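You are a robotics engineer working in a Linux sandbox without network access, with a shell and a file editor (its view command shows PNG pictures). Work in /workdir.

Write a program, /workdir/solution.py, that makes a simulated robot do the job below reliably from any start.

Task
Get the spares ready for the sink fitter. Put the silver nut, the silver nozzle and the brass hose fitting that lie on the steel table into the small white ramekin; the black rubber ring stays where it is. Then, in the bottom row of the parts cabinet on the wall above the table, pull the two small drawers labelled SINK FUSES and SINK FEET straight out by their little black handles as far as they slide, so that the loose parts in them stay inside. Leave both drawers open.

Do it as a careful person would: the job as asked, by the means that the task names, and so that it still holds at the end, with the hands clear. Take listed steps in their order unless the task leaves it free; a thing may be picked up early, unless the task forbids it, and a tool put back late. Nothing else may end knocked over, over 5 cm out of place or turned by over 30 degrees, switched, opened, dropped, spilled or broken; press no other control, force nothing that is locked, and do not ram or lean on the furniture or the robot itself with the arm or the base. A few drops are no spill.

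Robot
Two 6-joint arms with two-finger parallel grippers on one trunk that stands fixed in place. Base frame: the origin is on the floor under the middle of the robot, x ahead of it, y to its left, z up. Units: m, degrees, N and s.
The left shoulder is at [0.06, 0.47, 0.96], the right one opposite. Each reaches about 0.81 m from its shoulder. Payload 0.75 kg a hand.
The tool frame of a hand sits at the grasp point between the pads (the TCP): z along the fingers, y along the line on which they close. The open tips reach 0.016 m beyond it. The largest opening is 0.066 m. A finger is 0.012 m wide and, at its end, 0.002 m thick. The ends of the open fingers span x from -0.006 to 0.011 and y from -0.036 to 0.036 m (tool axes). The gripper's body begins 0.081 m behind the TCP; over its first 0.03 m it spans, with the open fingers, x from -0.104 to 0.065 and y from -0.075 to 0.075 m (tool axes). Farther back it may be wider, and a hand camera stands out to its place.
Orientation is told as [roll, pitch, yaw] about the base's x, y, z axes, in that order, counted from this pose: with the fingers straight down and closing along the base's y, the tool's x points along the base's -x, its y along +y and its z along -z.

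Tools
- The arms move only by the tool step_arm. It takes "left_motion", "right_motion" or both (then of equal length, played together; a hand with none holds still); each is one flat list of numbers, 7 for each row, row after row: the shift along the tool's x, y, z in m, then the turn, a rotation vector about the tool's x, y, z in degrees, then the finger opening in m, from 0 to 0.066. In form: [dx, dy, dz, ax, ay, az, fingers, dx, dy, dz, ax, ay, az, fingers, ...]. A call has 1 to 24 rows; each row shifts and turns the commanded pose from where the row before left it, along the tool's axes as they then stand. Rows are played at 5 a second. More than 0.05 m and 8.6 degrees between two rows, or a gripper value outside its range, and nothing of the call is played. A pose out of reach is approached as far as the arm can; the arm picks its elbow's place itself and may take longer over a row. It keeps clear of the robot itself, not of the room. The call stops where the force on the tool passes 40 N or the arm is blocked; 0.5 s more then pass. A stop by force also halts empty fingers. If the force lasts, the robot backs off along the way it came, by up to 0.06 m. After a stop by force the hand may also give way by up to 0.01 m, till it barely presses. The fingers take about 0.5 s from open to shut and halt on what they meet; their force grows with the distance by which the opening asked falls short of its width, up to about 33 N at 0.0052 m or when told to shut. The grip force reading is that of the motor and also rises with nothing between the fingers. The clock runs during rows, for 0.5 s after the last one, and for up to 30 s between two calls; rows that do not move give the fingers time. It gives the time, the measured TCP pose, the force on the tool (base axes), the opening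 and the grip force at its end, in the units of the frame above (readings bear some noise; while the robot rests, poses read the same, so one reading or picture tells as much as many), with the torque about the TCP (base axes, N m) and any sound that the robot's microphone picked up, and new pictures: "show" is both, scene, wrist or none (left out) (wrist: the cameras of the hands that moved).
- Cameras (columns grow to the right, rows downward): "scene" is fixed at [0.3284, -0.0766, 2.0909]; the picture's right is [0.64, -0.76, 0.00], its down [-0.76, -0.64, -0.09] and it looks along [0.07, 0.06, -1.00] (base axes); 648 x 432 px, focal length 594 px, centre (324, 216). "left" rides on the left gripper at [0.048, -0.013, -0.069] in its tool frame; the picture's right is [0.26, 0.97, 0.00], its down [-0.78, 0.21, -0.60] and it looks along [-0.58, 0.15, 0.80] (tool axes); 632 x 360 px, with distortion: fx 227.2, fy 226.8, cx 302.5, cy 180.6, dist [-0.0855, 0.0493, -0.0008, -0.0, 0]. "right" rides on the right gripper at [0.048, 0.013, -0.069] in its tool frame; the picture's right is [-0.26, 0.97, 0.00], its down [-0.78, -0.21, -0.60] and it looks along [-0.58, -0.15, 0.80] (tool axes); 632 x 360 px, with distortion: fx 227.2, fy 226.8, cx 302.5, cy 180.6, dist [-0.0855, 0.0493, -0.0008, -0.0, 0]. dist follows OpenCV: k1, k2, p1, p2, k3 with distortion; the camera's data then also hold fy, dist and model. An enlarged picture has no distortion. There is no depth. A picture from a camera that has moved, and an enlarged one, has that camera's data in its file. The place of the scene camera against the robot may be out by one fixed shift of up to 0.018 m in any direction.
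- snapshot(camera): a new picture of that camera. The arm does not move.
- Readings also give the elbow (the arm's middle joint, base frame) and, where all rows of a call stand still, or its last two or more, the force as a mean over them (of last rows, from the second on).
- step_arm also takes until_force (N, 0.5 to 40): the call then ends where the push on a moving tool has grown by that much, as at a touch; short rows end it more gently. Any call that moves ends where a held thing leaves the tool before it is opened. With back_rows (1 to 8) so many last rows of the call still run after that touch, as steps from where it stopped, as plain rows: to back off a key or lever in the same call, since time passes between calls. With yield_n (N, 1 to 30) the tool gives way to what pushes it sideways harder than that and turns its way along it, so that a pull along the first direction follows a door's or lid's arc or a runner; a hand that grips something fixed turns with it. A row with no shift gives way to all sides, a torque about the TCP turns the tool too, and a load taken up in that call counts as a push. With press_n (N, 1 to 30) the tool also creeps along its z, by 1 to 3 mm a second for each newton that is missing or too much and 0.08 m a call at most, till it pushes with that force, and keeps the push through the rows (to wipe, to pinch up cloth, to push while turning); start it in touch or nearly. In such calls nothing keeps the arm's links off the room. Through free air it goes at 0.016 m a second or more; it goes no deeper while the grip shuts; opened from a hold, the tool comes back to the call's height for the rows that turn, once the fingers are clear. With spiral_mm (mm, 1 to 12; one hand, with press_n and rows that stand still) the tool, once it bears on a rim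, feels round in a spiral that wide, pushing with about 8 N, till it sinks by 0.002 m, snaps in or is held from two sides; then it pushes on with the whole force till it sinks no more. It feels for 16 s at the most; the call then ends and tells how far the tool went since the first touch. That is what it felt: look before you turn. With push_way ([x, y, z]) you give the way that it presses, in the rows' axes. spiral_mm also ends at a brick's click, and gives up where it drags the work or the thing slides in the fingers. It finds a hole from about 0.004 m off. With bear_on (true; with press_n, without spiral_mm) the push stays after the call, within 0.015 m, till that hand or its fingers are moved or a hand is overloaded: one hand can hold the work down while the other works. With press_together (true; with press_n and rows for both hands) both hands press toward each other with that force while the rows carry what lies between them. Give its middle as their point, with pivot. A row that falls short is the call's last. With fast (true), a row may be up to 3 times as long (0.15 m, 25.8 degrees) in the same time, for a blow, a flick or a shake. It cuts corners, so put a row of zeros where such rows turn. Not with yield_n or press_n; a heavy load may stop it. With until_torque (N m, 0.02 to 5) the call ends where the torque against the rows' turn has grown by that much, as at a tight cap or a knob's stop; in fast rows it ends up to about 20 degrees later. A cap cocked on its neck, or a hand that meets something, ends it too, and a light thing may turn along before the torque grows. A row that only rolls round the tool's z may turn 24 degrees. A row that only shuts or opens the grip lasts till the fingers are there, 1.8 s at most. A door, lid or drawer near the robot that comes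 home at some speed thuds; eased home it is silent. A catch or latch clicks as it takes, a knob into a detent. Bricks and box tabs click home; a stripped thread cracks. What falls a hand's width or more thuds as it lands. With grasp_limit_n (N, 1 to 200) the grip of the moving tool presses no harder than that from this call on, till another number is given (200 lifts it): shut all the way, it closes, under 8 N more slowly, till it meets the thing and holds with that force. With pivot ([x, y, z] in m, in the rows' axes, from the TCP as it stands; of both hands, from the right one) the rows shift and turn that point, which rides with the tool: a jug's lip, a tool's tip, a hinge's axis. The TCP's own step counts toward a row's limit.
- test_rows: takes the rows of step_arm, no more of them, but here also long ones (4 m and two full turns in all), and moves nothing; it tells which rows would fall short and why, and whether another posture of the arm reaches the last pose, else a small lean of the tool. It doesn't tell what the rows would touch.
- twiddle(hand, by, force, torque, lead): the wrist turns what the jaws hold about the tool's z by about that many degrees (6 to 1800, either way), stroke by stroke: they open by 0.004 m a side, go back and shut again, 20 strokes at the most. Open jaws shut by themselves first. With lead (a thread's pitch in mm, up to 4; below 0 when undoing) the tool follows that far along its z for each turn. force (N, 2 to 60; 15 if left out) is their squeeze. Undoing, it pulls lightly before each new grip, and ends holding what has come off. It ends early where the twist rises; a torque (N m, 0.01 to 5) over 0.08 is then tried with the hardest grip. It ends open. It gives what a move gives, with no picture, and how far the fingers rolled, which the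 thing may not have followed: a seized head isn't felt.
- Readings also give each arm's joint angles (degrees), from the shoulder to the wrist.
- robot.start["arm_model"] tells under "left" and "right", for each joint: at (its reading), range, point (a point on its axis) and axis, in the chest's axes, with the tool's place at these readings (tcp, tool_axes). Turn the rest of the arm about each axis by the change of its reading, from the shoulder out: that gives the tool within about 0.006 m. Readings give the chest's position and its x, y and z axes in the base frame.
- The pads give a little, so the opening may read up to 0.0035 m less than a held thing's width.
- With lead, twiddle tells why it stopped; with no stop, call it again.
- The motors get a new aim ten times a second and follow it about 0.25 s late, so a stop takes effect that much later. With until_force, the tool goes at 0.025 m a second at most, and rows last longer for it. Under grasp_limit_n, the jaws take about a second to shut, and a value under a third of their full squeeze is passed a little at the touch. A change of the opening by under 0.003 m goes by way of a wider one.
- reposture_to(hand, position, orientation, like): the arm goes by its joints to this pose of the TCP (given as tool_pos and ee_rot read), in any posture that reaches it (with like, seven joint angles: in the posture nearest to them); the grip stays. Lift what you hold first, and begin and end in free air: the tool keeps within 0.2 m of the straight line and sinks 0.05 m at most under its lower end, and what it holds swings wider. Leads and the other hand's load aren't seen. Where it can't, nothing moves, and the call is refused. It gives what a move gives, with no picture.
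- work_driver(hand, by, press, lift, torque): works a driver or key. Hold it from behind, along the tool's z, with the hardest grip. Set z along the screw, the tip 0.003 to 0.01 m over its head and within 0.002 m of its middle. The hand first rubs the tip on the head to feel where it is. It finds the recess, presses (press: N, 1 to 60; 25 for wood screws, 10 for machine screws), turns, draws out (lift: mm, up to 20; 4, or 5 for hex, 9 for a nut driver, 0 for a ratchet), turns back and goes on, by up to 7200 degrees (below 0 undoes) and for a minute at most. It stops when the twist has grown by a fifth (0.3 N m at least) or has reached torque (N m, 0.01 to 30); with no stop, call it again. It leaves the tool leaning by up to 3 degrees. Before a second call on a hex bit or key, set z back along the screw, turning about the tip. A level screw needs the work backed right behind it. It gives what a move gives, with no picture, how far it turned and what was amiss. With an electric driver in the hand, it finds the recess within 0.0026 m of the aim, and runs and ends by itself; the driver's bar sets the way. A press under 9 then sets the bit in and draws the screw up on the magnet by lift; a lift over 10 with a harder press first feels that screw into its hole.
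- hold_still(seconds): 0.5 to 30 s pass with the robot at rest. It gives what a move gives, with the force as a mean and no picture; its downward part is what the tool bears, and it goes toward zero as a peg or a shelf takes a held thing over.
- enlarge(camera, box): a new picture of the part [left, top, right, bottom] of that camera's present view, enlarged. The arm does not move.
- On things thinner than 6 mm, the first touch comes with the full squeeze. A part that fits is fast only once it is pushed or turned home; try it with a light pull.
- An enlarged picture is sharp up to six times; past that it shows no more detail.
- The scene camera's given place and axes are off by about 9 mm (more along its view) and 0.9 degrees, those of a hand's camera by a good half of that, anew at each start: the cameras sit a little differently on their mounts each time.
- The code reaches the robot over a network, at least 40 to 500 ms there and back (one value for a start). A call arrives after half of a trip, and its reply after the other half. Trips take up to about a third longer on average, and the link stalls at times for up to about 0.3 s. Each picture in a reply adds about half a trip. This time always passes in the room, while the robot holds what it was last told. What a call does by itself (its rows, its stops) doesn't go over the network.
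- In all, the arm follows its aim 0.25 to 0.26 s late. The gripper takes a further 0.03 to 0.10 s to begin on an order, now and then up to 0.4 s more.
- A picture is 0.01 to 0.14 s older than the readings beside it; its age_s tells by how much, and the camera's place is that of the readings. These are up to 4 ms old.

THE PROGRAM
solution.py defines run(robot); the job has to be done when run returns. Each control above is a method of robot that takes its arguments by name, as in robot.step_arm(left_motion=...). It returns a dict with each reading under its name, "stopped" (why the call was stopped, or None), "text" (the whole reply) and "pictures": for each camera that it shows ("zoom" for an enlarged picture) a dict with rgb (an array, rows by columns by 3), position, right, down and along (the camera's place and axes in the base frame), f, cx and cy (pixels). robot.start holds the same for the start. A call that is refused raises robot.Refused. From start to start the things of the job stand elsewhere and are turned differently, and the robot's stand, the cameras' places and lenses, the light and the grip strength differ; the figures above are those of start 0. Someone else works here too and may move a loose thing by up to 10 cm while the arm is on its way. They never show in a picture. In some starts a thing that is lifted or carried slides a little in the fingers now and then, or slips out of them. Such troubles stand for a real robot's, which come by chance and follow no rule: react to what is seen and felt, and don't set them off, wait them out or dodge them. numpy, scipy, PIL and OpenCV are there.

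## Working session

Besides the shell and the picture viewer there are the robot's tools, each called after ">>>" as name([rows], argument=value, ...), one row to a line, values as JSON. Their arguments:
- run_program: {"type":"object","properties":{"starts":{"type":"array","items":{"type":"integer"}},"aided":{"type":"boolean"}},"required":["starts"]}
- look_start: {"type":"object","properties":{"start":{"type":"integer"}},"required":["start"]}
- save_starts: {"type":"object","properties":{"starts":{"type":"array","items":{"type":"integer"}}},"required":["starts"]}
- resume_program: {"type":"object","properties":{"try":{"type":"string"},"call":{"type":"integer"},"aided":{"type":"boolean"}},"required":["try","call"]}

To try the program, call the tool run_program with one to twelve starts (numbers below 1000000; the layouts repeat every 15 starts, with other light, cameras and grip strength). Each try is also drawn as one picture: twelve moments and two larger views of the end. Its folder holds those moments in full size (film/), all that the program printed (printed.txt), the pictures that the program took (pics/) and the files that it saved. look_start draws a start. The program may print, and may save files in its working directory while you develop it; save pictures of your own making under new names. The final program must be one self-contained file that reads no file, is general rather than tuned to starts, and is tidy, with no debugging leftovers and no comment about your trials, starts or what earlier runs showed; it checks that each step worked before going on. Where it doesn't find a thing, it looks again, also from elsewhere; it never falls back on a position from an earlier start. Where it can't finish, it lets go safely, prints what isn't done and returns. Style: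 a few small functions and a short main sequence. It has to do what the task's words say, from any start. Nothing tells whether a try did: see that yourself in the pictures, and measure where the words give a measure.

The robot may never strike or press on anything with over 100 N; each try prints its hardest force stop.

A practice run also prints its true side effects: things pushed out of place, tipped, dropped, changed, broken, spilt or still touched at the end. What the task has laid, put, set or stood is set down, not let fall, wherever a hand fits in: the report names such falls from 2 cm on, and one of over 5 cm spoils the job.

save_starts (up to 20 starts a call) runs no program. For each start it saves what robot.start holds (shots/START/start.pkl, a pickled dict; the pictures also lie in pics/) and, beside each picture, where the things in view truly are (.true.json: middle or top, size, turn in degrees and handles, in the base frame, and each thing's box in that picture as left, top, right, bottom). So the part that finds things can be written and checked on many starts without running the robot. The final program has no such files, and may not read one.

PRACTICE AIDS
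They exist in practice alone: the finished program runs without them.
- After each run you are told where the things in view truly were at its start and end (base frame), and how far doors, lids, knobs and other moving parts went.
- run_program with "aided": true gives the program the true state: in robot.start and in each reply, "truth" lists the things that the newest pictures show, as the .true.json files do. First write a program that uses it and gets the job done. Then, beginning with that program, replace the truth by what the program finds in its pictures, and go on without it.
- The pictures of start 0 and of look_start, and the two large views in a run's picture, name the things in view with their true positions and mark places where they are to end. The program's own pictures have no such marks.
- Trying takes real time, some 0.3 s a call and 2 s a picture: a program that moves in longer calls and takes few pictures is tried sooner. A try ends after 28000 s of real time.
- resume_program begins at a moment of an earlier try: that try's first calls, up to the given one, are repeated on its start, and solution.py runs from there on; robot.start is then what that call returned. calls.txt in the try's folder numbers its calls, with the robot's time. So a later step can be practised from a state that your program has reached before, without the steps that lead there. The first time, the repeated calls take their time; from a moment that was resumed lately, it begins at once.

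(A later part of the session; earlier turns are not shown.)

```bash
cd /workdir/dev; cat p4_job.py; cat x_log.py; cat build.sh
```

```text
# ---------------------------------------------------------------- the parts

GRIP_HEIGHT = {"nut": 0.0105, "nozzle": 0.0165, "hose fitting": 0.027}
JAWS = 0.046
FIRST_LOOK = frame([0.02, 0, -0.13])
RIM = TABLE_Z + SHAPES["ramekin"].height


def sight(arm, name, guesses, reach, tilt):
    """The best fit of a thing in the hand camera's view, within reach of one of the guessed poses, or None."""
    shape, grain = SHAPES[name], 0.0006 if name == "ramekin" else 0.0003
    view = arm.look(apply(guesses[0], shape.middle), shape.height + reach)
    leeway = np.diag([reach, reach, min(reach, 0.025), *np.radians([tilt, tilt, 10])])
    fits = [view.fit(shape, pose, leeway, grain, 4 * grain, int(1.5e6 * reach / len(guesses) ** 0.5)) for pose in guesses]
    fits = [view.fit(shape, fit.pose, view.leeway(fit.pose[:3, 3], 0.003, 0.008, 5, 10), grain, grain) for fit in best_of(fits, 6)]
    score, shown = (0.36, 0.75) if reach > 0.02 else (0.3, 0.25)    # a wide search needs more proof
    fits = [fit for fit in fits if fit.score > score and view.shows(apply(fit.pose, shape.hull)).mean() > shown
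            and right_colour(view, name, fit.pose)]
    return best_of(fits)[0] if fits else None


def take_bearing(arm, name, fit):
    """Put what a fit shows down to the hand's error; only a thing far from its place has itself been moved."""
    shape, hand = SHAPES[name], arm.pose[:3, 3]
    seen, known = apply(fit.pose, shape.middle), arm.world.middle(name)
    level = levelling(fit.pose) if upright(fit.pose) else np.eye(3)
    place = hand + level @ (seen - hand)
    pose = shape.resting(place if length((place - known)[:2]) > 0.02 else known, level @ fit.pose[:3, :3])
    arm.correct(frame(apply(pose, shape.middle), level) @ frame(-seen))
    arm.world.things[name] = pose


def find_again(arm, name, reach=0.05):
    """Look for a thing about its last known place, however it may lie now. True if it's there."""
    world, shape, place = arm.world, SHAPES[name], arm.world.middle(name)
    fits = [sight(arm, name, [shape.resting(place, turn) for turn in shape.turns("upright")], reach, 10)]
    if name in PARTS and (not fits[0] or fits[0].score < 0.45 or not upright(world.things[name])):
        fits.append(sight(arm, name, [shape.resting(place, turn) for turn in shape.turns("fallen")], reach, 10))
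    fits = [fit for fit in fits if fit and world.on_table(fit.pose[:3, 3])]
    if fits:
        take_bearing(arm, name, best_of(fits)[0])
    else:
        del world.things[name]
    return bool(fits)


def check_bearing(arm, name):
    """See from a thing close by how far off the hand truly is."""
    fit = sight(arm, name, [arm.world.things[name]], 0.015, 4)
    if not fit:
        raise Trouble(f"lost sight of the {name}")
    take_bearing(arm, name, fit)


def close_in(arm, name, goal, within):
    """Go to a pose beside a thing. True if the picture agrees that the hand is there."""
    arm.settle(goal, within)
    check_bearing(arm, name)
    return length((goal - arm.pose)[:3, 3]) < within + 0.0005


def hand_turns(arm, place):
    """The ways in which a hand might point at a place."""
    x, y, _ = place - SHOULDER[arm.side]
    headings, pitches = np.meshgrid(np.degrees(np.arctan2(y, x)) + np.arange(-60, 61, 10), np.arange(25, 90, 5))
    return pointing(headings.ravel(), pitches.ravel())


def ease(arm, poses, opening, skip=()):
    """How well an arm can take each pose: with room about it, a bent elbow and an untwisted wrist."""
    q = arm.joints(poses)
    value, able = np.full(len(q), -np.inf), reachable(q) & (q[:, 4] > 0.2)
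    if able.any():
        q, gap = q[able], arm.clearance(q[able], opening, skip)
        comfort = 3 * np.minimum(q[:, 2], 0.6) - 0.2 * abs(q[:, 3]) - 0.15 * abs(q[:, 5])
        value[able] = np.where(gap > 0.001, 150 * np.minimum(gap, 0.005) + comfort, -np.inf)
    return value


def ramekin_pitch(arm):
    """The steepest pitch at which an arm reaches into the ramekin with ease."""
    place = arm.world.middle("ramekin") if "ramekin" in arm.world.things else arm.world.room[:3, 3] + TABLE_Z * UP
    turns = hand_turns(arm, place)
    value = ease(arm, frame(place + 0.01 * turns[:, :, 2] * [1, 1, 0], turns), 0.02, skip=SHAPES) - 0.5 * turns[:, 2, 2]
    return np.arcsin(-turns[value.argmax(), 2, 2])


def plan_grip(arm, name, pose):
    """The worth of an arm's best grip on a part that lies so, and the tool's pose for it."""
    place = apply(pose, SHAPES[name].middle)
    turns = hand_turns(arm, place)
    corner = [*place[:2], TABLE_Z + (GRIP_HEIGHT[name] if upright(pose) else 0.003)]
    grips = frame(corner + 0.002 * np.cross(turns[:, :, 1], UP), turns) @ frame(-FINGER_CORNER)
    ways = [grips, grips @ frame(-0.03 * UP), grips @ FIRST_LOOK, frame(0.04 * UP) @ grips]
    value = np.min([ease(arm, way, JAWS, [name]) for way in ways], 0)
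    value -= abs(np.arcsin(-turns[:, 2, 2]) - np.clip(ramekin_pitch(arm), 0.6, 1.2))
    if not upright(pose):
        along = abs(turns[:, :, 1] @ pose[:3, 2])
        value -= 4 * np.minimum(along, np.arccos(along) + 0.3)
    return value.max(), grips[value.argmax()]


def face_part(arm, name):
    """Go to where the hand camera sees a part, and sees it at the same place as the scene camera does."""
    world = arm.world
    for _ in range(3):
        known, before = world.middle(name), (arm.shift, arm.twist)
        arm.travel(plan_grip(arm, name, world.things[name])[1] @ FIRST_LOOK)
        arm.calibrate()
        if not find_again(arm, name):
            break
        error = (known - world.middle(name)) * [1, 1, 0]
        if length(error) < 0.001:
            return
        arm.rest()
        world.survey()
        if name not in world.things:
            break
        unmoved = length((world.middle(name) - known)[:2]) < 0.008
        arm.shift, arm.twist = (frame(error) @ arm.shift, arm.twist) if unmoved else before
    raise Trouble(f"the {name} is no longer where it was")


def pick_up(arm, name):
    world, shape = arm.world, SHAPES[name]
    arm.fingers(JAWS)
    face_part(arm, name)
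    worth, grip = plan_grip(arm, name, world.things[name])
    if worth == -np.inf:
        raise Trouble(f"the {arm.side} arm has no grip on the {name}")
    arm.travel(grip @ frame(-0.06 * UP))
    for back, within in ((0.06, 0.008), (0.025, 0.004)):
        close_in(arm, name, grip @ frame(-back * UP), within)
    any(close_in(arm, name, grip, 0.0015) for _ in range(4))
    held = np.linalg.inv(arm.pose) @ world.things[name]
    arm.fingers(0)
    if arm.width < 0.007:
        arm.fingers(JAWS)
        raise Trouble(f"the fingers missed the {name}")
    arm.load = name, frame([0, -apply(held, shape.middle)[1], 0]) @ held
    del world.things[name]
    world.stowed.pop(name, None)
    arm.glide(frame(0.04 * UP) @ arm.pose)


def check_load(arm):
    """See whether the part has slid in the fingers."""
    name, held = arm.load
    fit = sight(arm, name, [arm.pose @ held], 0.008, 15)
    if fit:
        arm.load = name, np.linalg.inv(arm.pose) @ fit.pose


def holding_over(load, places, turns, level):
    """Tool poses that hold a load's middle over these places, with its lowest point on a level."""
    name, held = load
    places = places - turns @ apply(held, SHAPES[name].middle)
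    places[..., 2] = level - (turns[..., 2, :] @ apply(held, SHAPES[name].hull).T).min(-1)
    return frame(places, turns)


def free_slots(world, name):
    """Places in the ramekin and their worth for a part: clear of the others, and leaving room for the next."""
    radius, grid = SHAPES[name].radius, np.mgrid[-0.024:0.025:0.004, -0.024:0.025:0.004, 0:1].reshape(3, -1).T
    grid = grid[length(grid) < 0.034 - radius]
    gaps = np.full(len(grid), 0.02)
    for place, inner, outer, _ in world.tubes(skip=["ramekin"]):
        gaps = np.minimum(gaps, length((world.middle("ramekin") + grid - place)[:, :2]) - outer)
    spare = np.minimum(gaps, length(grid - grid[:, None]) - radius).max(1) * (len(world.stowed) < len(PARTS) - 1)
    return world.middle("ramekin") + grid, 150 * (np.minimum(gaps - radius - 0.005, 0) + spare - spare.max())


def plan_release(arm, load, width):
    """The worth and the pose of the best hold for letting go of a load: low in the ramekin, and upright."""
    name, held = load
    slots, worth = free_slots(arm.world, name)
    turns = hand_turns(arm, arm.world.middle("ramekin"))
    poses = holding_over(load, slots[:, None], turns, FLOOR_Z + 0.001).reshape(-1, 4, 4)
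    balls = hand_balls(width + 0.006, load)
    points, margins = balls[:, :3] @ poses[:, :3, :3].transpose(0, 2, 1) + poses[:, None, :3, 3], balls[:, 3] + 0.002
    falls = np.zeros(len(poses))
    for place, inner, outer, top in arm.world.tubes():
        out = length(points[..., :2] - place[:2])
        over = (out > inner - margins) & (out < outer + margins)
        falls = np.maximum(falls, (over * (top + margins - points[..., 2])).max(1))
    poses = frame(falls[:, None] * UP) @ poses
    tilts = np.arccos(np.clip(poses[:, 2, :3] @ held[:3, 2], -1, 1))
    value = np.minimum(ease(arm, poses, width, SHAPES), ease(arm, frame(0.05 * UP) @ poses, width, SHAPES))
    value += np.repeat(worth, len(turns)) - 90 * falls - np.minimum(tilts, 0.8) ** 2
    return value.max(), poses[value.argmax()]


def release_pose(arm):
    worth, pose = plan_release(arm, arm.load, arm.width)
    if worth == -np.inf:
        raise Trouble(f"the {arm.side} arm can't reach into the ramekin")
    return pose


def over_rim(arm, pose, gap):
    """A release pose, raised till the load hangs so far over the rim, and drawn in from the ramekin's wall."""
    place = 0.3 * arm.world.middle("ramekin") + 0.7 * apply(pose @ arm.load[1], SHAPES[arm.load[0]].middle)
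    return holding_over(arm.load, place, pose[:3, :3], RIM + gap)


def face_ramekin(arm):
    """Carry the load to where the hand camera sees the ramekin beside it, staying well over the table."""
    world = arm.world
    for _ in range(3):
        place = world.middle("ramekin")
        poses = np.concatenate([frame(place, hand_turns(arm, place)) @ frame([0, side, -0.11]) for side in (-0.06, 0.06)])
        value = ease(arm, poses, arm.width) - 2 * abs(np.arcsin(-poses[:, 2, 2]) - 1)
        value -= 20 * np.maximum(box_gap(apply(np.linalg.inv(world.room), poses[:, :3, 3])[:, :2], TABLE), -0.08)
        arm.travel(poses[value.argmax()])
        if find_again(arm, "ramekin"):
            return
        if not world.survey(["ramekin"]):
            break
    raise Trouble("the ramekin is no longer where it was")


def let_go(arm, rise):
    """Open the fingers a little and lift them clear. Gives the pose that the part had."""
    (name, held), arm.load = arm.load, None
    pose = arm.pose @ held
    arm.fingers(arm.width + 0.009)
    arm.glide(frame(rise * UP) @ arm.pose, 0.008)
    return pose


def put_in_ramekin(arm):
    """Lower the load into the ramekin and let go; if it is held up on the way, try again."""
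    world, (name, _) = arm.world, arm.load
    face_ramekin(arm)
    for short in (0.01, 0.01, 0.02):
        for _ in range(2):
            check_load(arm)
            goal = release_pose(arm)
            arm.travel(over_rim(arm, goal, 0.012))
            close_in(arm, "ramekin", over_rim(arm, goal, 0.012), 0.005)
        arm.lower(goal)
        if (arm.pose - goal)[2, 3] < short:
            return world.stow(name, let_go(arm, 0.06))
        arm.glide(over_rim(arm, arm.pose, 0.012))
    raise Trouble(f"the {name} doesn't go into the ramekin")


def set_down(arm):
    """Set the load on the table, straight below."""
    name, held = arm.load
    shape = SHAPES[name]
    arm.lower(holding_over(arm.load, apply(arm.pose @ held, shape.middle), arm.pose[:3, :3], TABLE_Z - 0.003))
    pose = let_go(arm, 0.05)
    arm.world.things[name] = shape.resting(apply(pose, shape.middle), pose[:3, :3])


def put_on_table(arm, origin, taker):
    """Set the load down on a free place near its origin, where the taker has a good grip on it."""
    world, (name, _) = arm.world, arm.load
    arm.glide(frame(0.04 * UP) @ arm.pose)
    check_load(arm)
    held = arm.load[1]
    turns = hand_turns(arm, origin)
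    tilts = np.arccos(np.clip(turns[:, 2] @ held[:3, 2], -1, 1))
    best = -np.inf, None
    for place in world.places(0.03, 0.05):
        if world.gaps(place[None] + 0.04 * UP)[0] > 0.035:
            poses = holding_over(arm.load, place, turns, TABLE_Z)
            value = np.minimum(ease(arm, poses, JAWS), ease(arm, frame(0.04 * UP) @ poses, JAWS)) - 4 * tilts
            if value.max() > -np.inf:
                pose = poses[value.argmax()]
                worth = value.max() - 3 * length(place - origin) + plan_grip(taker, name, pose @ held)[0]
                best = max(best, (worth, pose), key=lambda plan: plan[0])
    if best[1] is None:
        raise Trouble(f"no place for the {name}")
    arm.travel(frame(0.04 * UP) @ best[1])
    set_down(arm)


def scout(arms, name):
    """Look for a thing with the hand cameras, first where the scene camera can't see. True if it turns up."""
    world, shape = arms[0].world, SHAPES[name]
    for place in sorted(world.places(0.1, 0.05), key=lambda place: not world.hidden(place, world.eye)):
        plans = [(*plan_grip(arm, PARTS[-1], shape.resting(place)), arm) for arm in arms]
        worth, grip, arm = max(plans, key=lambda plan: plan[0])
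        if worth > -np.inf:
            for other in arms:
                if other is not arm:
                    other.rest()
            arm.travel(grip @ FIRST_LOOK)
            arm.calibrate()
            world.things[name] = shape.resting(place)
            if find_again(arm, name, 0.06):
                return True
    return False


def fetch(arms, name):
    """Take a part to the ramekin or, if no arm reaches both, to where the other arm can fetch it."""
    world = arms[0].world
    for thing in ("ramekin", name):
        if thing not in world.things and not scout(arms, thing):
            raise Trouble(f"the {thing} is nowhere to be seen")
    origin, pose = world.middle(name), world.things[name]
    grips = {arm: plan_grip(arm, name, pose) for arm in arms}
    releases = {arm: plan_release(arm, (name, np.linalg.inv(grips[arm][1]) @ pose), 0.014)[0] for arm in arms}
    relay = max(releases.values()) - 2
    worths = {arm: grips[arm][0] + max(releases[arm], relay) for arm in arms}
    other, arm = sorted(arms, key=worths.get)
    if worths[arm] == -np.inf:
        raise Trouble(f"the {name} or the ramekin is out of reach")
    other.rest()
    pick_up(arm, name)
    try:
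        if releases[arm] > relay:
            put_in_ramekin(arm)
    finally:
        if arm.load:
            put_on_table(arm, origin, max(arms, key=releases.get))


def stand_clear(arms):
    """Let go of whatever is held, and bring both arms to rest."""
    for arm in arms:
        if arm.load:
            set_down(arm)
        arm.rest()


def stow_parts(arms):
    """Fetch parts till the scene camera shows all of them in the ramekin."""
< truncated lines 334-338 >
...ARTS if tries[name] and (name in world.things or name not in world.stowed)), None)
        if not name:
            return
        tries[name] -= 1
        attempt(fetch, arms, name)


# ---------------------------------------------------------------- the drawers

def handle_grip(world, column, back=0.0, out=0.0):
    """The tool's pose for a handle, from below and from the right; or that pose drawn back and out from the wall."""
    place = handle_place(column, 0, world.pulled.get(column, 0) + out)
    return world.room @ frame(place, rot("XZX", [-25, 35, 90])) @ frame([-0.003, 0, -0.006 - back])


def fronts_in_view(world, view, column):
    """The shape of the shut drawers that a view shows, from a column on to the left."""
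    places = [handle_place(near, row) for near in range(6)[column:column + 3] for row in range(4) if row or near not in world.pulled]
    shown = [place for place, point in zip(places, apply(world.room, places)) if view.shows(point) and not world.hidden(point, view.eye)]
    return drawer_fronts(shown or places, 0.004)


def sight_cabinet(arm, column, reach, tilt):
    """Learn where the hand truly is from the shut drawers that its camera has in view."""
    world = arm.world
    handle = apply(world.room, handle_place(column))
    view = arm.look(handle, 0.3)
    shape, turns = fronts_in_view(world, view, column), np.radians(tilt) * np.eye(3)
    lever = view.outline(shape, world.room)[0].mean(0) - arm.pose[:3, 3]
    leeway = np.block([[reach * np.eye(3), 0 * turns], [np.cross(turns, lever), turns]])
    fit = view.fit(shape, world.room, leeway, 0.001, 0.004, int(4e6 * reach), 25)
    fit = view.fit(shape, fit.pose, view.leeway(handle, 0.006, 0.01, 3, 3), 0.0006, 0.0015)
    if fit.score < 0.38:
        raise Trouble("the drawer fronts were not made out")
    arm.correct(world.room @ np.linalg.inv(fit.pose))


def find_corner(arm, out):
    """Get the hand's bearing at the cabinet. The drawers look alike, but none lies right of its corner or below it."""
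    world = arm.world
    arm.travel(handle_grip(world, 0, 0.06, out))
    arm.calibrate()
    sight_cabinet(arm, 0, 0.075, 14)
    for cell in ((-1, 0), (0, -1)):
        place = apply(world.room, handle_place(*cell))
        view = arm.look(place, 0.3)
        if view.fit(drawer_fronts([handle_place(*cell)], 0.002), world.room, view.leeway(place, 0.004, 0.004), 0.0006, 0.001).score > 0.4:
            arm.correct(frame(apply(world.room, handle_place(0)) - place))
    return True


def read_label(arm, column, back):
    """The wanted label that a drawer bears, if any, read from so far back."""
    world = arm.world
    arm.travel(handle_grip(world, column, back, 0.05))
    sight_cabinet(arm, column, 0.03, 6)
    view = arm.look(apply(world.room, handle_place(column, 0.35, FRONT)), 0.06)
    misfit, label = min((label_misfit(view, world.room, handle_place(column), label), label) for label in LABELS)
    return label if misfit < 0.36 else None


def find_drawers(arm):
    """Go along the bottom row, as far as the arm reaches, till the wanted labels are found. Gives their columns."""
    columns = {}
    arm.fingers(OPEN)
    for out, back in ((0.1, 0.06), (0.13, 0.1), (0.08, 0.03)):
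        if len(columns) < len(LABELS) and attempt(find_corner, arm, out):
            for column in range(6):
                if len(columns) < len(LABELS) and reachable(arm.joints(handle_grip(arm.world, column, back, 0.05))):
                    columns[attempt(read_label, arm, column, back)] = column
                    columns.pop(None, None)
    return columns


def grip_handle(arm, column):
    world = arm.world
    arm.travel(handle_grip(world, column, 0.06, 0.05))
    sight_cabinet(arm, column, 0.025, 5)
    for back, out, within in ((0.03, 0.01, 0.004), (0, 0, 0.003)):
        arm.settle(handle_grip(world, column, back, out), within)
        sight_cabinet(arm, column, 0.012, 3)
    arm.settle(handle_grip(world, column), 0.002)
    arm.fingers(0)
    if arm.width < 0.003:
        raise Trouble("the fingers missed the handle")


def draw_out(arm, column):
    """Pull slowly along the runners, and then on in small steps till the drawer no longer follows."""
    world, start = arm.world, arm.pose
    out, before = world.room[:3, 1], world.pulled.get(column, 0)
    world.pulled[column] = before
    going = arm.glide(frame((TRAVEL - before - 0.005) * out) @ start, 0.006)
    for _ in range(8):
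        last = arm.pose
        going = going and arm.play([frame(step * out) @ arm.aim for step in (0.002, 0.004, 0.006)]) and arm.width > 0.003
        world.pulled[column] = before + (arm.pose - start)[:3, 3] @ out
        if going and (arm.pose - last)[:3, 3] @ out < 0.003 and world.pulled[column] > TRAVEL - 0.01:
            world.pulled[column] = TRAVEL
            arm.play([frame(-0.005 * out) @ arm.aim])
            return True
    return False


def see_drawer(arm, column):
    """Look how far a drawer is out. False if that is not what the hand has felt."""
    world = arm.world
    sight_cabinet(arm, column, 0.02, 4)
    view = arm.look(apply(world.room, handle_place(column)), 0.3)
    shape, slide = drawer_fronts([handle_place(column)], 0.001), np.c_[[[0.004], [0.01], [0.004]] * world.room[:3, :3].T, np.zeros((3, 3))]
    fit, = best_of(view.fit(shape, world.room @ frame([0, out, 0]), slide, 0.0006, 0.002) for out in np.arange(0, 0.15, 0.015))
    seen = (np.linalg.inv(world.room) @ fit.pose)[1, 3]
    if fit.score > 0.35 and abs(seen - world.pulled.get(column, 0)) > 0.018:
        world.pulled[column] = min(seen, TRAVEL)
        return False
    return True


def pull_drawer(arm, column):
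    """True if the drawer has come to its stop and stays there."""
    arm.fingers(0.032)
    try:
        grip_handle(arm, column)
        at_stop = draw_out(arm, column)
    finally:
        arm.fingers(0.032)
        arm.glide(arm.pose @ frame(-0.05 * UP))
    return see_drawer(arm, column) and at_stop


def open_drawers(arm):
    """Pull the drawers from left to right, since the hand comes from the right. Gives the labels of the open ones."""
    columns = find_drawers(arm)
    return [label for label in sorted(columns, key=columns.get, reverse=True)
            if any(attempt(pull_drawer, arm, columns[label]) for _ in range(4))]


# ---------------------------------------------------------------- the job

def attempt(step, *arguments):
    """Gives what a step gives; if it runs into trouble, says so and gives None."""
    try:
        return step(*arguments)
    except Trouble as trouble:
        print(trouble)


def run(robot):
    world = attempt(World, robot)
    if not world:
        print("Not done: the parts are not in the ramekin and the drawers are shut.")
        return
    arms = [Arm(side, world) for side in ("right", "left")]
    attempt(stow_parts, arms)
    attempt(stand_clear, arms)
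    opened = [] if arms[0].load else attempt(open_drawers, arms[0]) or []
    attempt(stand_clear, arms)
    undone = [f"the {name} is not in the ramekin" for name in PARTS if name not in world.stowed]
    undone += [f"{label} is not fully open" for label in LABELS if label not in opened]
    print("Not done: " + "; ".join(undone) + "." if undone else "All done.")


# ================================================================ development log
import pickle as _pk, time as _time, traceback as _tb
_NAMES={'nut':'wash arm nut','nozzle':'rinse nozzle','hose fitting':'hose tail','ramekin':'ramekin'}
_LOG=[]; _S={'t':0,'n':0,'truth':{},'reply':None,'view':None}
def _mm(v): return np.round(np.asarray(v)*1000,1)
_OUT=open('trace.txt','w'); _print=print
def _say(*a): _print(f"[{_S['n']:3d} {_S['t']:6.1f}]",*a,flush=True,file=_OUT)
def print(*a): _print(*a); _say('PRINT',*a)
class _Robot:
    def __init__(s,r):
        s.r=r; s.start=r.start; s.Refused=r.Refused; s.note(r.start)
    def note(s,rep):
        _S['t']=rep.get('time',_S['t'])
        for t in rep.get('truth',[]) or []: _S['truth'][t['name']]=t
    def __getattr__(s,k):
        def f(**kw):
            rep=getattr(s.r,k)(**kw); _S['n']+=1; s.note(rep)
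            if k not in('enlarge','snapshot'):
                _S['reply']=rep
                if rep['stopped'] or 'short' in rep['text']: _say('   STOP',rep['stopped'],'|',rep['text'][:300].replace('\n',' / ') if not rep['stopped'] else '')
                for key in rep:
                    if 'sound' in key and rep[key]: _say('   SOUND',key,rep[key])
            return rep
        return f
def _keep(tag,view,items=(),**kw):
    e=dict(n=_S['n'],tag=tag,jpg=cv2.imencode('.jpg',view.rgb[...,::-1],[1,96])[1],f=view.f,centre=view.centre,pose=view.pose,pts=[view.project(view.outline(sh,p)[0]).astype(np.float16) for sh,p in items],truth=dict(_S['truth']),**kw)
    _LOG.append(e); return len(_LOG)-1
def _wrap(owner,name,after=None,before=None):
    get,put=(owner.get,owner.__setitem__) if isinstance(owner,dict) else (lambda k:getattr(owner,k),lambda k,v:setattr(owner,k,v))
    old=get(name)
    def new(*a,**k):
        c=before(*a,**k) if before else None
        r=old(*a,**k)
        if after: after(r,c,*a,**k)
        return r
    put(name,new)
_G=globals(); _FITS=[]
_wrap(View,'fit',lambda r,c,v,shape,*a,**k:_FITS.append((shape,r)))
def _looked(r,c,*a,**k): _S['view']=r; _S['pose0']=r.pose; _FITS.clear()
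_wrap(Arm,'look',_looked); _wrap(World,'table_view',_looked)
def _st(arm):
    r=_S['reply'] or {}
    return f"lead {_mm((arm.aim-arm.reading)[:3,3])} F {r.get(arm.side+'_force')} w {arm.width} bend {np.degrees(inverse(arm.side,arm.reading)[2]):.0f}"
def _desc(arm,P):
    q=np.degrees(arm.joints(P)); return f"at {_mm(P[:3,3])} pitch {np.degrees(np.arcsin(-P[2,2])):.0f} q {np.round(q)}"
def _sight(r,c,arm,name,guesses,reach,tilt):
    b=r or best_of([f for _,f in _FITS[-min(6,len(guesses)):]])[0]
    i=_keep(f"{name} {b.score:.2f}{'' if r else ' NO'}",_S['view'],[(SHAPES[name],b.pose)],name=name,guess=guesses[0],fit=b.pose,hand=arm.pose,width=arm.width,reach=reach)
    _say(f"  sight#{i} {name} n={len(guesses)} score {b.score:.2f} merit {b.merit:.1f} {'' if r else 'REJECTED'} shift {_mm(apply(b.pose,SHAPES[name].middle)-apply(guesses[0],SHAPES[name].middle))} tilt {np.degrees(np.arccos(min(b.pose[2,2],1))):.1f}")
_wrap(_G,'sight',_sight)
def _cal(r,c,arm):
    if c<0.9:
        i=_keep(f"fingers {_FITS[-1][1].score:.2f}",_S['view'],[(_FITS[-1][0],_FITS[-1][1].pose)])
        _say(f"  calibrate#{i} {arm.side} {_FITS[-1][1].score:.2f} mount {_mm(arm.mount.pose[:3,3])}")
_wrap(Arm,'calibrate',_cal,lambda arm:arm.mount.score)
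def _survey(r,c,w,names=SHAPES):
    i=_keep('survey',_S['view'],[(SHAPES[n],f.pose) for n,f in r.items()],room=w.room,things=dict(w.things))
    def one(n,f):
        p=apply(f.pose,SHAPES[n].middle); t=_S['truth'].get(_NAMES.get(n))
        return f"{n[:4]} {f.score:.2f}"+(' IN' if n in w.stowed and n not in w.things else '')+(f" t{np.degrees(np.arccos(min(1,f.pose[2,2]))):.0f}" if f.pose[2,2]<.97 else '')+(f" e{np.round(_mm(p[:2]-t['centre'][:2]))}" if t else '')
    _say(f"survey#{i} cpu {_time.process_time()-c:.0f}s",'; '.join(one(n,f) for n,f in r.items()),*(['| MISSING',[n for n in names if n not in r]] if len(r)<len(names) else []))
_wrap(World,'survey',_survey,lambda *a:_time.process_time())
_wrap(World,'find_room',lambda r,c,w:_say('room',_mm(w.room[:3,3]),round(np.degrees(np.arctan2(w.room[1,0],w.room[0,0])),1)))
_wrap(Arm,'settle',lambda r,c,arm,goal,*a:_say(f"  settle {r} calls {_S['n']-c} miss {_mm((arm.pose-goal)[:3,3])} deg {degrees_apart(arm.pose,goal):.1f}",_st(arm)),lambda *a:_S['n'])
_wrap(Arm,'travel',lambda r,c,arm,goal,*a:_say(f" travel {arm.side} {_desc(arm,goal)} miss {_mm((arm.pose-goal)[:3,3])}",_st(arm)))
_wrap(Arm,'fingers',lambda r,c,arm,o:_say(f"  fingers {o:.4f} moved {_mm(arm.pose[:3,3]-c)}",_st(arm)),lambda arm,o:arm.pose[:3,3])
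for _n in ('pick_up','put_in_ramekin','put_on_table','set_down','scout','pull_drawer','find_drawers'):
    _wrap(_G,_n,None,lambda arm,*a,_n=_n:_say('==',_n,getattr(arm,'side',''),[x for x in a if isinstance(x,(str,int))]))
def _rel(r,c,arm):
    low=apply(r@arm.load[1],SHAPES[arm.load[0]].hull)[:,2].min()-FLOOR_Z
    _say(f"  release plan fall {low*1000:.0f} slot {_mm((apply(r,arm.load[1][:3,3])-arm.world.middle('ramekin'))[:2])} held {_mm(arm.load[1][:3,3])}",_desc(arm,r))
_wrap(_G,'release_pose',_rel)
_wrap(Arm,'lower',lambda r,c,arm,goal:_say(f"  lower miss {_mm((arm.pose-goal)[:3,3])}",_st(arm)))
_wrap(_G,'find_again',lambda r,c,arm,*a:_say(f"  found {r} shift {_mm(arm.shift[:3,3])} twist {degrees_apart(arm.twist,np.eye(4)):.1f}"))
def _letgo(arm,rise):
    n,held=arm.load; T=_S['truth']; w=arm.world
    if _NAMES[n] in T and 'ramekin' in w.things and 'ramekin' in T:
        t=T[_NAMES[n]]; P=arm.pose@held
        _say(f" LETGO {n} believed {_mm((apply(P,SHAPES[n].middle)-w.middle('ramekin'))[:2])} gap {1000*(apply(P,SHAPES[n].hull)[:,2].min()-FLOOR_Z):.0f} tilt {np.degrees(np.arccos(min(1,P[2,2]))):.0f} true {_mm(np.subtract(t['centre'],T['ramekin']['centre'])[:2])} gap {1000*(t['foot_top_z'][0]-FLOOR_Z):.0f} tilt {t.get('tilt')}")
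_wrap(_G,'let_go',None,_letgo)
def _cab(arm,column,reach,tilt,old=sight_cabinet):
    before=arm.pose
    try: return old(arm,column,reach,tilt)
    finally:
        v=_S['view']; sh,f=_FITS[-1]
        i=_keep(f"cab{column} {f.score:.2f}",v,[(sh,f.pose)],room=arm.world.room,fit=f.pose,hand=before,column=column,pulled=dict(arm.world.pulled))
        _say(f"  cabinet#{i} col {column} score {f.score:.2f} moved(room) {_mm((arm.pose-before)[:3,3]@arm.world.room[:3,:3])} deg {degrees_apart(arm.pose,before):.1f}")
sight_cabinet=_cab
_wrap(_G,'label_misfit',lambda r,c,v,room,h,text:_say(f"  label#{_keep('label',v,room=room,handle=h) if text==LABELS[0] else ''} {text} {r:.2f}"))
def _meas(r,c,arm,column):
    sh,f=max(_FITS,key=lambda p:p[1].merit); i=_keep(f"out {f.score:.2f}",_S['view'],[(sh,f.pose)])
    _say(f"  drawer#{i} col {column} felt {c} seen {(np.linalg.inv(arm.world.room)@f.pose)[1,3]:.4f} agree {r} score {f.score:.2f}")
_wrap(_G,'see_drawer',_meas,lambda arm,column:arm.world.pulled.get(column))
_wrap(_G,'draw_out',lambda r,c,arm,column:_say(f"  draw_out {r} felt {(arm.pose-c)[:3,3]@arm.world.room[:3,1]:.4f}",_st(arm)),lambda arm,column:arm.pose)
_wrap(_G,'find_corner',lambda r,c,arm,out:_say(f"  corner last phantom {_FITS[-1][1].score:.2f} shift {_mm(arm.shift[:3,3])} twist {degrees_apart(arm.twist,np.eye(4)):.1f}"))
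_wrap(Arm,'back_off',lambda r,c,arm:_S['n']>c[0] and _say(f"  back_off {arm.side} {_mm((arm.pose-c[1])[:3,3])}"),lambda arm:(_S['n'],arm.pose))
_run=run
def run(robot):
    np.set_printoptions(suppress=True,linewidth=250)
    try: _run(_Robot(robot))
    finally:
        _say('cpu',round(_time.process_time())); _pk.dump(_LOG,open('log.pkl','wb'))
#!/bin/bash
cd /workdir/dev; cat p1_model.py p2_sight.py p3_arm.py p4_job.py "$@" > ../solution.py; python3 -m py_compile ../solution.py && rm -rf ../__pycache__; wc ../solution.py
```

```bash
cd /workdir/dev; sed -n 268,292p p4_job.py; cat t_bias.py; cat t_bias2.py; cat t_bias3.py; cat vis.py; cat t_flow.py; cat t_surv2.py; cat show.py tr.sh ed.py; ls /workdir /workdir/runs 2>/dev/null | head -60
```

```text
    for place in world.places(0.03, 0.05):
        if world.gaps(place[None] + 0.04 * UP)[0] > 0.035:
            poses = holding_over(arm.load, place, turns, TABLE_Z)
            value = np.minimum(ease(arm, poses, JAWS), ease(arm, frame(0.04 * UP) @ poses, JAWS)) - 4 * tilts
            if value.max() > -np.inf:
                pose = poses[value.argmax()]
                worth = value.max() - 3 * length(place - origin) + plan_grip(taker, name, pose @ held)[0]
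                best = max(best, (worth, pose), key=lambda plan: plan[0])
    if best[1] is None:
        raise Trouble(f"no place for the {name}")
    arm.travel(frame(0.04 * UP) @ best[1])
    set_down(arm)


def scout(arms, name):
    """Look for a thing with the hand cameras, first where the scene camera can't see. True if it turns up."""
    world, shape = arms[0].world, SHAPES[name]
    for place in sorted(world.places(0.1, 0.05), key=lambda place: not world.hidden(place, world.eye)):
        plans = [(*plan_grip(arm, PARTS[-1], shape.resting(place)), arm) for arm in arms]
        worth, grip, arm = max(plans, key=lambda plan: plan[0])
        if worth > -np.inf:
            for other in arms:
                if other is not arm:
                    other.rest()
            arm.travel(grip @ FIRST_LOOK)
import sys; sys.path.insert(0,'/workdir/dev')
from vis import *
import json,os
def campose(j): return frame(j['position'],np.transpose([j[k] for k in('right','down','along')]))
def ortho(P):
    P=P.copy(); P[:3,:3]=Rotation.from_matrix(P[:3,:3]).as_matrix(); return P
LENS={s:frame([0.048,y*0.013,-0.069],np.transpose([[-0.26*y,0.97,0],[-0.78,-0.21*y,-0.6],[-0.58,-0.15*y,0.8]])) for s,y in(('left',-1),('right',1))}
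def collect(d):
    L=pickle.load(open(d+'/log.pkl','rb'))
    pics=[(f,json.load(open(f))) for f in sorted(glob.glob(d+'/pics/*_zoom.json'),key=lambda f:int(os.path.basename(f).split('_')[0]))]
    pics=[(f,j) for f,j in pics if j['position'][2]<1.8]
    # lens from the start pictures: readings are unknown here, so use nominal start readings from calls
    out=[];i=0
    for k,e in enumerate(L):
        if 'hand' not in e: continue
        for m in range(i,len(pics)):
            j=pics[m][1]
            if abs(j['f']-e['f'])<.2 and abs(j['cx']-.5-e['centre'][0])<.2 and abs(j['cy']-.5-e['centre'][1])<.2 and length(j['position']-e['pose'][:3,3])<0.09: break
        else: continue
        i=m+1
        cam=ortho(campose(j)); rel=np.linalg.inv(e['hand'])@e['pose']
        side='right' if rel[1,2]<0 else 'left'
        e.update(k=k,side=side,cam=cam,file=pics[m][0],run=os.path.basename(d))
        out.append(e)
    return out
if __name__=='__main__':
    import pickle
    st=pickle.load(open('/workdir/shots/0/start.pkl','rb'))
    lens={}
    for s in('left','right'):
        R=frame(st[s+'_tool_pos'],rot('xyz',st[s+'_ee_rot'])@np.diag([-1.,1,-1])); lens[s]=ortho(np.linalg.inv(R)@campose(st['pictures'][s]))
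    rows=[]
    for d in sorted(glob.glob('/workdir/runs/01[34]_*')):
        if not os.path.exists(d+'/log.pkl'): continue
        for e in collect(d):
            score=float(e['tag'].split()[-1] if 'NO' not in e['tag'] else 0)
            reading=e['cam']@np.linalg.inv(lens[e['side']]); inhand=np.linalg.inv(e['hand'])@e['fit']
            T=e['truth']
            if 'name' in e:
                t=T.get(NAMES[e['name']])
                if not t or e['reach']<0.01 or t['foot_top_z'][0]>0.881 or t.get('tilt',0)>3: continue
                true=frame([*t['centre'][:2],TABLE_Z]); kind=e['name']
            else:
                t=T.get('sink feet drawer'); 
                if 'room0' not in locals() or room0[0]!=d: room0=(d,np.array(t['handles'][0]))
                true=frame([*room0[1][:2],0],rot('z',45)); kind='cab'
            rows.append(dict(run=e['run'],k=e['k'],side=e['side'],kind=kind,score=score,reading=reading,inhand=inhand,true=true,reach=e.get('reach'),room=e.get('room'),width=e.get('width')))
    pickle.dump(rows,open('/tmp/bias.pkl','wb')); print(len(rows))
import sys; sys.path.insert(0,'/workdir/dev')
from vis import *
from scipy.optimize import least_squares
R=pickle.load(open('/tmp/bias.pkl','rb'))
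def good(r):
    if r['kind']=='cab': return r['score']>0.5
    if r['kind']=='ramekin': return r['score']>0.55 and r['reach']>0.02
    return r['score']>0.4 and r['inhand'] is not None
def resid(r,tool):
    P=tool@r['inhand']
    if r['kind']=='cab':
        pt=np.array([0.05,0,1.25]); return np.r_[apply(P,pt)-apply(r['true'],pt),Rotation.from_matrix(P[:3,:3]@r['true'][:3,:3].T).as_rotvec()]
    m=SHAPES[r['kind']].middle
    return np.r_[apply(P,m)-apply(r['true'],m),np.cross(UP,P[:3,2])[:2],0]
def tool(r,x):
    q=inverse(r['side'],r['reading']); return forward(r['side'],q+x[:6])[1]
W=np.r_[[1/0.002]*3,[1/0.025]*3]
if __name__=='__main__':
  for key in sorted({(r['run'],r['side']) for r in R}):
    rows=[r for r in R if (r['run'],r['side'])==key and good(r)]
    if len(rows)<4: continue
    f=lambda x:np.r_[np.concatenate([resid(r,tool(r,x))*W for r in rows]),x/0.05]
    x=least_squares(f,np.zeros(6),loss='soft_l1').x
    print(key,len(rows),'offsets',np.degrees(x).round(1))
    for kind in ('nut','nozzle','hose fitting','ramekin','cab'):
        E=np.array([resid(r,tool(r,x)) for r in rows if r['kind']==kind]); E0=np.array([resid(r,r['reading']) for r in rows if r['kind']==kind])
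        if len(E): print(f'    {kind[:6]:6} n={len(E):2} raw',(E0[:,:3].mean(0)*1000).round(0),np.degrees(E0[:,3:].mean(0)).round(1),' res',(E[:,:3].mean(0)*1000).round(0),np.degrees(E[:,3:].mean(0)).round(1),'sd',(E[:,:3].std(0)*1000).round(0))
from t_bias2 import *
# scale per kind from the change of range within one approach
import collections
for kind in ('nut','nozzle','hose fitting','ramekin'):
    num=den=0; ss=[]
    G=collections.defaultdict(list)
    for r in R:
        if r['kind']==kind and r['score']>(0.55 if kind=='ramekin' else 0.38): G[(r['run'],r['side'],tuple(r['true'][:2,3].round(3)))].append(r)
    for key,rows in G.items():
        eye=np.array([0.048,0.013 if key[1]=='right' else -0.013,-0.069])
        E=np.array([apply(r['reading'],eye) for r in rows]); V=np.array([r['reading'][:3,:3]@(apply(r['inhand'],SHAPES[kind].middle)-eye) for r in rows])
        if np.ptp(length(V))<0.05: continue
        V0=V-V.mean(0);E0=E-E.mean(0); ss.append(-(V0*E0).sum()/(V0*V0).sum())
    print(kind,len(ss),np.round(np.percentile(ss,[25,50,75]),3))
T=next(entries('014_start216','survey'))['truth']
for n in NAMES.values(): print(T[n])
import sys,pickle,time,re,glob
for _f in ('p1_model','p2_sight','p3_arm','p4_job'): exec(compile(open(f'/workdir/dev/{_f}.py').read(),f'/workdir/dev/{_f}.py','exec'))
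from common import load,origin,RC,save
np.set_printoptions(suppress=True,linewidth=200)
NAMES={'nut':'wash arm nut','nozzle':'rinse nozzle','hose fitting':'hose tail','ramekin':'ramekin'}
def entries(runs,pat=''):
    for d in sorted(glob.glob(f'/workdir/runs/{runs}')):
        try: L=pickle.load(open(d+'/log.pkl','rb'))
        except FileNotFoundError: continue
        for k,e in enumerate(L):
            if re.search(pat,f"{k}:{e['tag']}"): e['id']=f"{d.split('/')[-1].replace('_start','_')}#{k}"; yield e
def view_of(e):
    P=e['pose']; return View(dict(rgb=cv2.imdecode(e['jpg'],1)[...,::-1].copy(),f=e['f'],cx=e['centre'][0]+.5,cy=e['centre'][1]+.5,position=P[:3,3],right=P[:3,0],down=P[:3,1],along=P[:3,2]))
def draw(view,shape,pose,im=None,k=1,col=(255,0,0)):
    if im is None: im=cv2.resize(view.rgb,None,fx=k,fy=k,interpolation=cv2.INTER_CUBIC)
    for u in (view.project(view.outline(shape,pose)[0])+.5)*k-.5:
        if np.all(abs(u)<5000): cv2.circle(im,(int(u[0]*16),int(u[1]*16)),9,col,-1,cv2.LINE_AA,4)
    return im
def crop(view,shape,pose,size=260,rad=0.028,text='',over=True):
    c=apply(pose,[0,0,getattr(shape,'height',0)/2]); u=view.project(c); r=rad*view.f/((c-view.eye)@view.pose[:3,2]); k=size/2/r
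    im=cv2.warpAffine(view.rgb,np.array([[k,0,size/2-k*u[0]],[0,k,size/2-k*u[1]]]),(size,size),flags=cv2.INTER_CUBIC)
    if over:
        for v in (view.project(view.outline(shape,pose)[0])-u)*k+size/2: cv2.circle(im,(int(v[0]*16),int(v[1]*16)),8,(255,0,0),-1,cv2.LINE_AA,4)
    cv2.putText(im,text,(2,12),0,0.42,(255,255,0),1); return im
def sheet(ims,cols,f='/tmp/m.png'):
    H=max(i.shape[0] for i in ims);W=max(i.shape[1] for i in ims)
    o=np.zeros(((len(ims)+cols-1)//cols*H,cols*W,3),np.uint8)
    for k,im in enumerate(ims): o[k//cols*H:k//cols*H+im.shape[0],k%cols*W:k%cols*W+im.shape[1]]=im
    save(f,o)
# dry run on a purely kinematic stand-in: catches Python errors and planning dead ends only
import sys,os
os.chdir('/tmp'); sys.path.insert(0,'/workdir/dev')
for f in ('p1_model','p2_sight','p3_arm','p4_job'): exec(compile(open(f'/workdir/dev/{f}.py').read(),f'/workdir/dev/{f}.py','exec'))
from common import load,origin,RC
NAMES={'nut':'wash arm nut','nozzle':'rinse nozzle','hose fitting':'hose tail','ramekin':'ramekin'}
s0,T=load(int(sys.argv[1]))
class Fake:
    class Refused(Exception): pass
    def __init__(s):
        s.start=s0; s.pose={k:frame(s0[k+'_tool_pos'],rot('xyz',s0[k+'_ee_rot'])@np.diag([-1.,1,-1])) for k in SHOULDER}; s.w={k:.066 for k in SHOULDER}; s.t=0; s.aim=dict(s.pose)
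        s.cam={k:np.linalg.inv(s.pose[k])@View(s0['pictures'][k]).pose for k in SHOULDER}
    def rep(s):
        r=dict(stopped=None,text='',time=s.t)
        for k,P in s.pose.items():
            r[k+'_tool_pos']=P[:3,3]; r[k+'_ee_rot']=Rotation.from_matrix(P[:3,:3]@np.diag([-1.,1,-1])).as_euler('xyz',degrees=True); r[k+'_grip_width']=s.w[k]
        return r
    def step_arm(s,**kw):
        for k in SHOULDER:
            rows=np.reshape(kw.get(k+'_motion',[]),(-1,7)); assert len(rows)<=24
            for r in rows:
                assert length(r[:3])<=.05 and length(r[3:6])<=8.6
                s.aim[k]=s.aim[k]@frame(r[:3],Rotation.from_rotvec(r[3:6],degrees=True).as_matrix()); s.w[k]=max(r[6],.014); s.t+=.2
                c,q=inverse(k,s.aim[k]),inverse(k,s.pose[k]); b=float(os.environ.get('K',1.05))*np.radians([0.13,0.45+1.05*length((s.pose[k][:3,3]-SHOULDER[k])[:2]),0.3,0.1,0.17,0.05])
                s.pose[k]=forward(k,np.clip(q,c-b,c+b))[1]
                if s.pose[k][2,3]>1.15 and r[6]==0 and (s.pose[k][:3,3]-origin(T))@RC[:,1]>.128: s.pose[k][:3,3]-=RC[:,1]*((s.pose[k][:3,3]-origin(T))@RC[:,1]-.128)
        s.t+=.7; return s.rep()
    def reposture_to(s,hand,position,orientation,like): s.aim[hand]=s.pose[hand]=frame(position,rot('xyz',orientation)@np.diag([-1.,1,-1])); return s.rep()
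    def snapshot(s,camera): return dict(pictures={camera:s0['pictures'][camera]})
    def enlarge(s,camera,box):
        p=dict(s0['pictures'][camera]); H,W=p['rgb'].shape[:2]; assert 0<=box[0]<box[2]<=W and 0<=box[1]<box[3]<=H,box
        k=W/(box[2]-box[0]); p['rgb']=cv2.resize(p['rgb'][box[1]:box[3],box[0]:box[2]],(W,H),interpolation=cv2.INTER_CUBIC); p['f']*=k; p['cx']=(p['cx']-box[0])*k; p['cy']=(p['cy']-box[1])*k
        if camera!='scene':
            C=s.pose[camera]@s.cam[camera]; p.update(position=C[:3,3],right=C[:3,0],down=C[:3,1],along=C[:3,2])
        return dict(pictures=dict(zoom=p))
real=View.fit
def fit(v,shape,pose,leeway,grain,blur,tries=0,rounds=0):
    real(v,shape,pose,leeway,grain,blur,50,1); return Fit(.6,5+(pose[2,2]>.99),pose)
View.fit=fit; right_colour=lambda *a:True
label_misfit=lambda v,room,h,text:0.2 if (text=='SINK FEET')==(h[0]<.05) else .6
def find_room(w): w.room=frame(origin(T),RC); w.correction=np.eye(4); w.eye=s0['pictures']['scene']['position']; w.first=True
World.find_room=find_room
def survey(w,names=None):
    w.table_view()
    if w.first:
        for k,n in NAMES.items():
            if n in T and k not in sys.argv[2:]: w.things[k]=SHAPES[k].resting(np.array(T[n]['centre']))
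    w.first=False; return {}
World.survey=survey
exec(compile(open('/workdir/dev/x_log.py').read(),'/workdir/dev/x_log.py','exec'))
run(Fake())
# replays the surveys of a run with the present survey code
import sys; sys.path.insert(0,'/workdir/dev')
from vis import *
w=None; last=None
for e in entries(sys.argv[1],'survey'):
    run=e['id'].split('#')[0]; k=int(e['id'].split('#')[1])
    if run!=last: w=World.__new__(World); w.things={}; w.stowed={}; w.pulled={}; w.backdrop=None; last=run
    elif len(sys.argv)>2 and str(k) not in sys.argv[2].split(','): continue
    v=view_of(e); w.room=e['room']; w.eye=v.eye; w.table_view=lambda:v; T=e['truth']; t=time.time()
    for n in PARTS:
        if w.backdrop and length(np.array(T[NAMES[n]]['centre'][:2])-T['ramekin']['centre'][:2])<0.035 and n not in w.stowed: w.stow(n,SHAPES[n].resting(w.middle('ramekin')))
    old=World.search; log=[]
    def search(view,name,way): F=old(w,view,name,way); log.append((name,way,best_of(F))); return F
    w.search=search; r=w.survey(); line=e['id']
    for n,way,F in log:
        if n in PARTS: line+=f" | {n[:4]} {way[:2]} "+(f"{F[0].score:.2f} e{np.round(1000*(apply(F[0].pose,SHAPES[n].middle)-T[NAMES[n]]['centre'])[:2]).astype(int)}" if F else '-')
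    print(line,f"{time.time()-t:.0f}s",flush=True)
import sys,pickle,cv2,numpy as np,re,glob
# show.py run regex cols scale [raw]
run=sys.argv[1]; pat=sys.argv[2]; cols=int(sys.argv[3]); sc=float(sys.argv[4]); ims=[]
for d in sorted(glob.glob(f'/workdir/runs/{run}')):
  for k,e in enumerate(pickle.load(open(d+'/log.pkl','rb'))):
    if re.search(pat,f"{k}:{e['tag']}"):
        im=cv2.imdecode(e['jpg'],1); s=sc*632/im.shape[1] if e['tag']=='survey' else sc
        im=cv2.resize(im,None,fx=s,fy=s,interpolation=cv2.INTER_AREA)
        if len(sys.argv)<6:
          for P in e['pts']:
            for u in (P.astype(float)+.5)*s-.5:
                if np.all(abs(u)<5000): cv2.circle(im,(int(u[0]*16),int(u[1]*16)),7,(0,0,255),-1,cv2.LINE_AA,4)
        cv2.putText(im,f"{d.split('start')[-1]} {k}:{e['tag']}",(3,12),0,0.45,(0,255,255),1); ims.append(im)
H=max(i.shape[0] for i in ims);W=max(i.shape[1] for i in ims)
o=np.zeros(((len(ims)+cols-1)//cols*H,cols*W,3),np.uint8)
for k,im in enumerate(ims): o[k//cols*H:k//cols*H+im.shape[0],k%cols*W:k%cols*W+im.shape[1]]=im
cv2.imwrite('/tmp/m.png',o); print(len(ims),o.shape)
#!/bin/bash
# tr.sh run from to : compact trace
awk -v a=${2:-0} -v b=${3:-99999} '{n=$0; sub(/^\[ */,"",n); split(n,x," "); if (x[1]+0>=a && x[1]+0<=b) print}' /workdir/runs/$1/trace.txt | sed -E 's/  */ /g; s/\[ /[/g; s/ \]/]/g; s/ merit [0-9.-]*//; s/^\[([0-9]+) [0-9.]+\]/\1/; s/ up 1.00//g; s/([0-9])\.([] ])/\1\2/g' | cut -c1-260
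def sub(f,pairs):
    s=open(f).read()
    for a,b in pairs:
        assert s.count(a)==1,(f,a,s.count(a))
        s=s.replace(a,b)
    open(f,'w').write(s)
def between(f,a,b,new):
    s=open(f).read(); i=s.index(a); j=s.index(b,i+1); open(f,'w').write(s[:i]+new+s[j:])
/workdir:
dev
pics
runs
shots
solution.py
start0

/workdir/runs:
002_start2
003_start8
004_start8
005_start4
005_start9
006_start20
007_start21
007_start30
007_start34
008_start30
009_start101
009_start106
009_start113
010_start101
010_start106
010_start113
011_start0
011_start11
011_start6
012_start106
013_start210
013_start211
013_start212
013_start213
013_start214
013_start215
014_start216
014_start217
014_start218
014_start219
014_start220
014_start221
014_start222
014_start223
014_start224
014_start225
014_start230
015_start221
```

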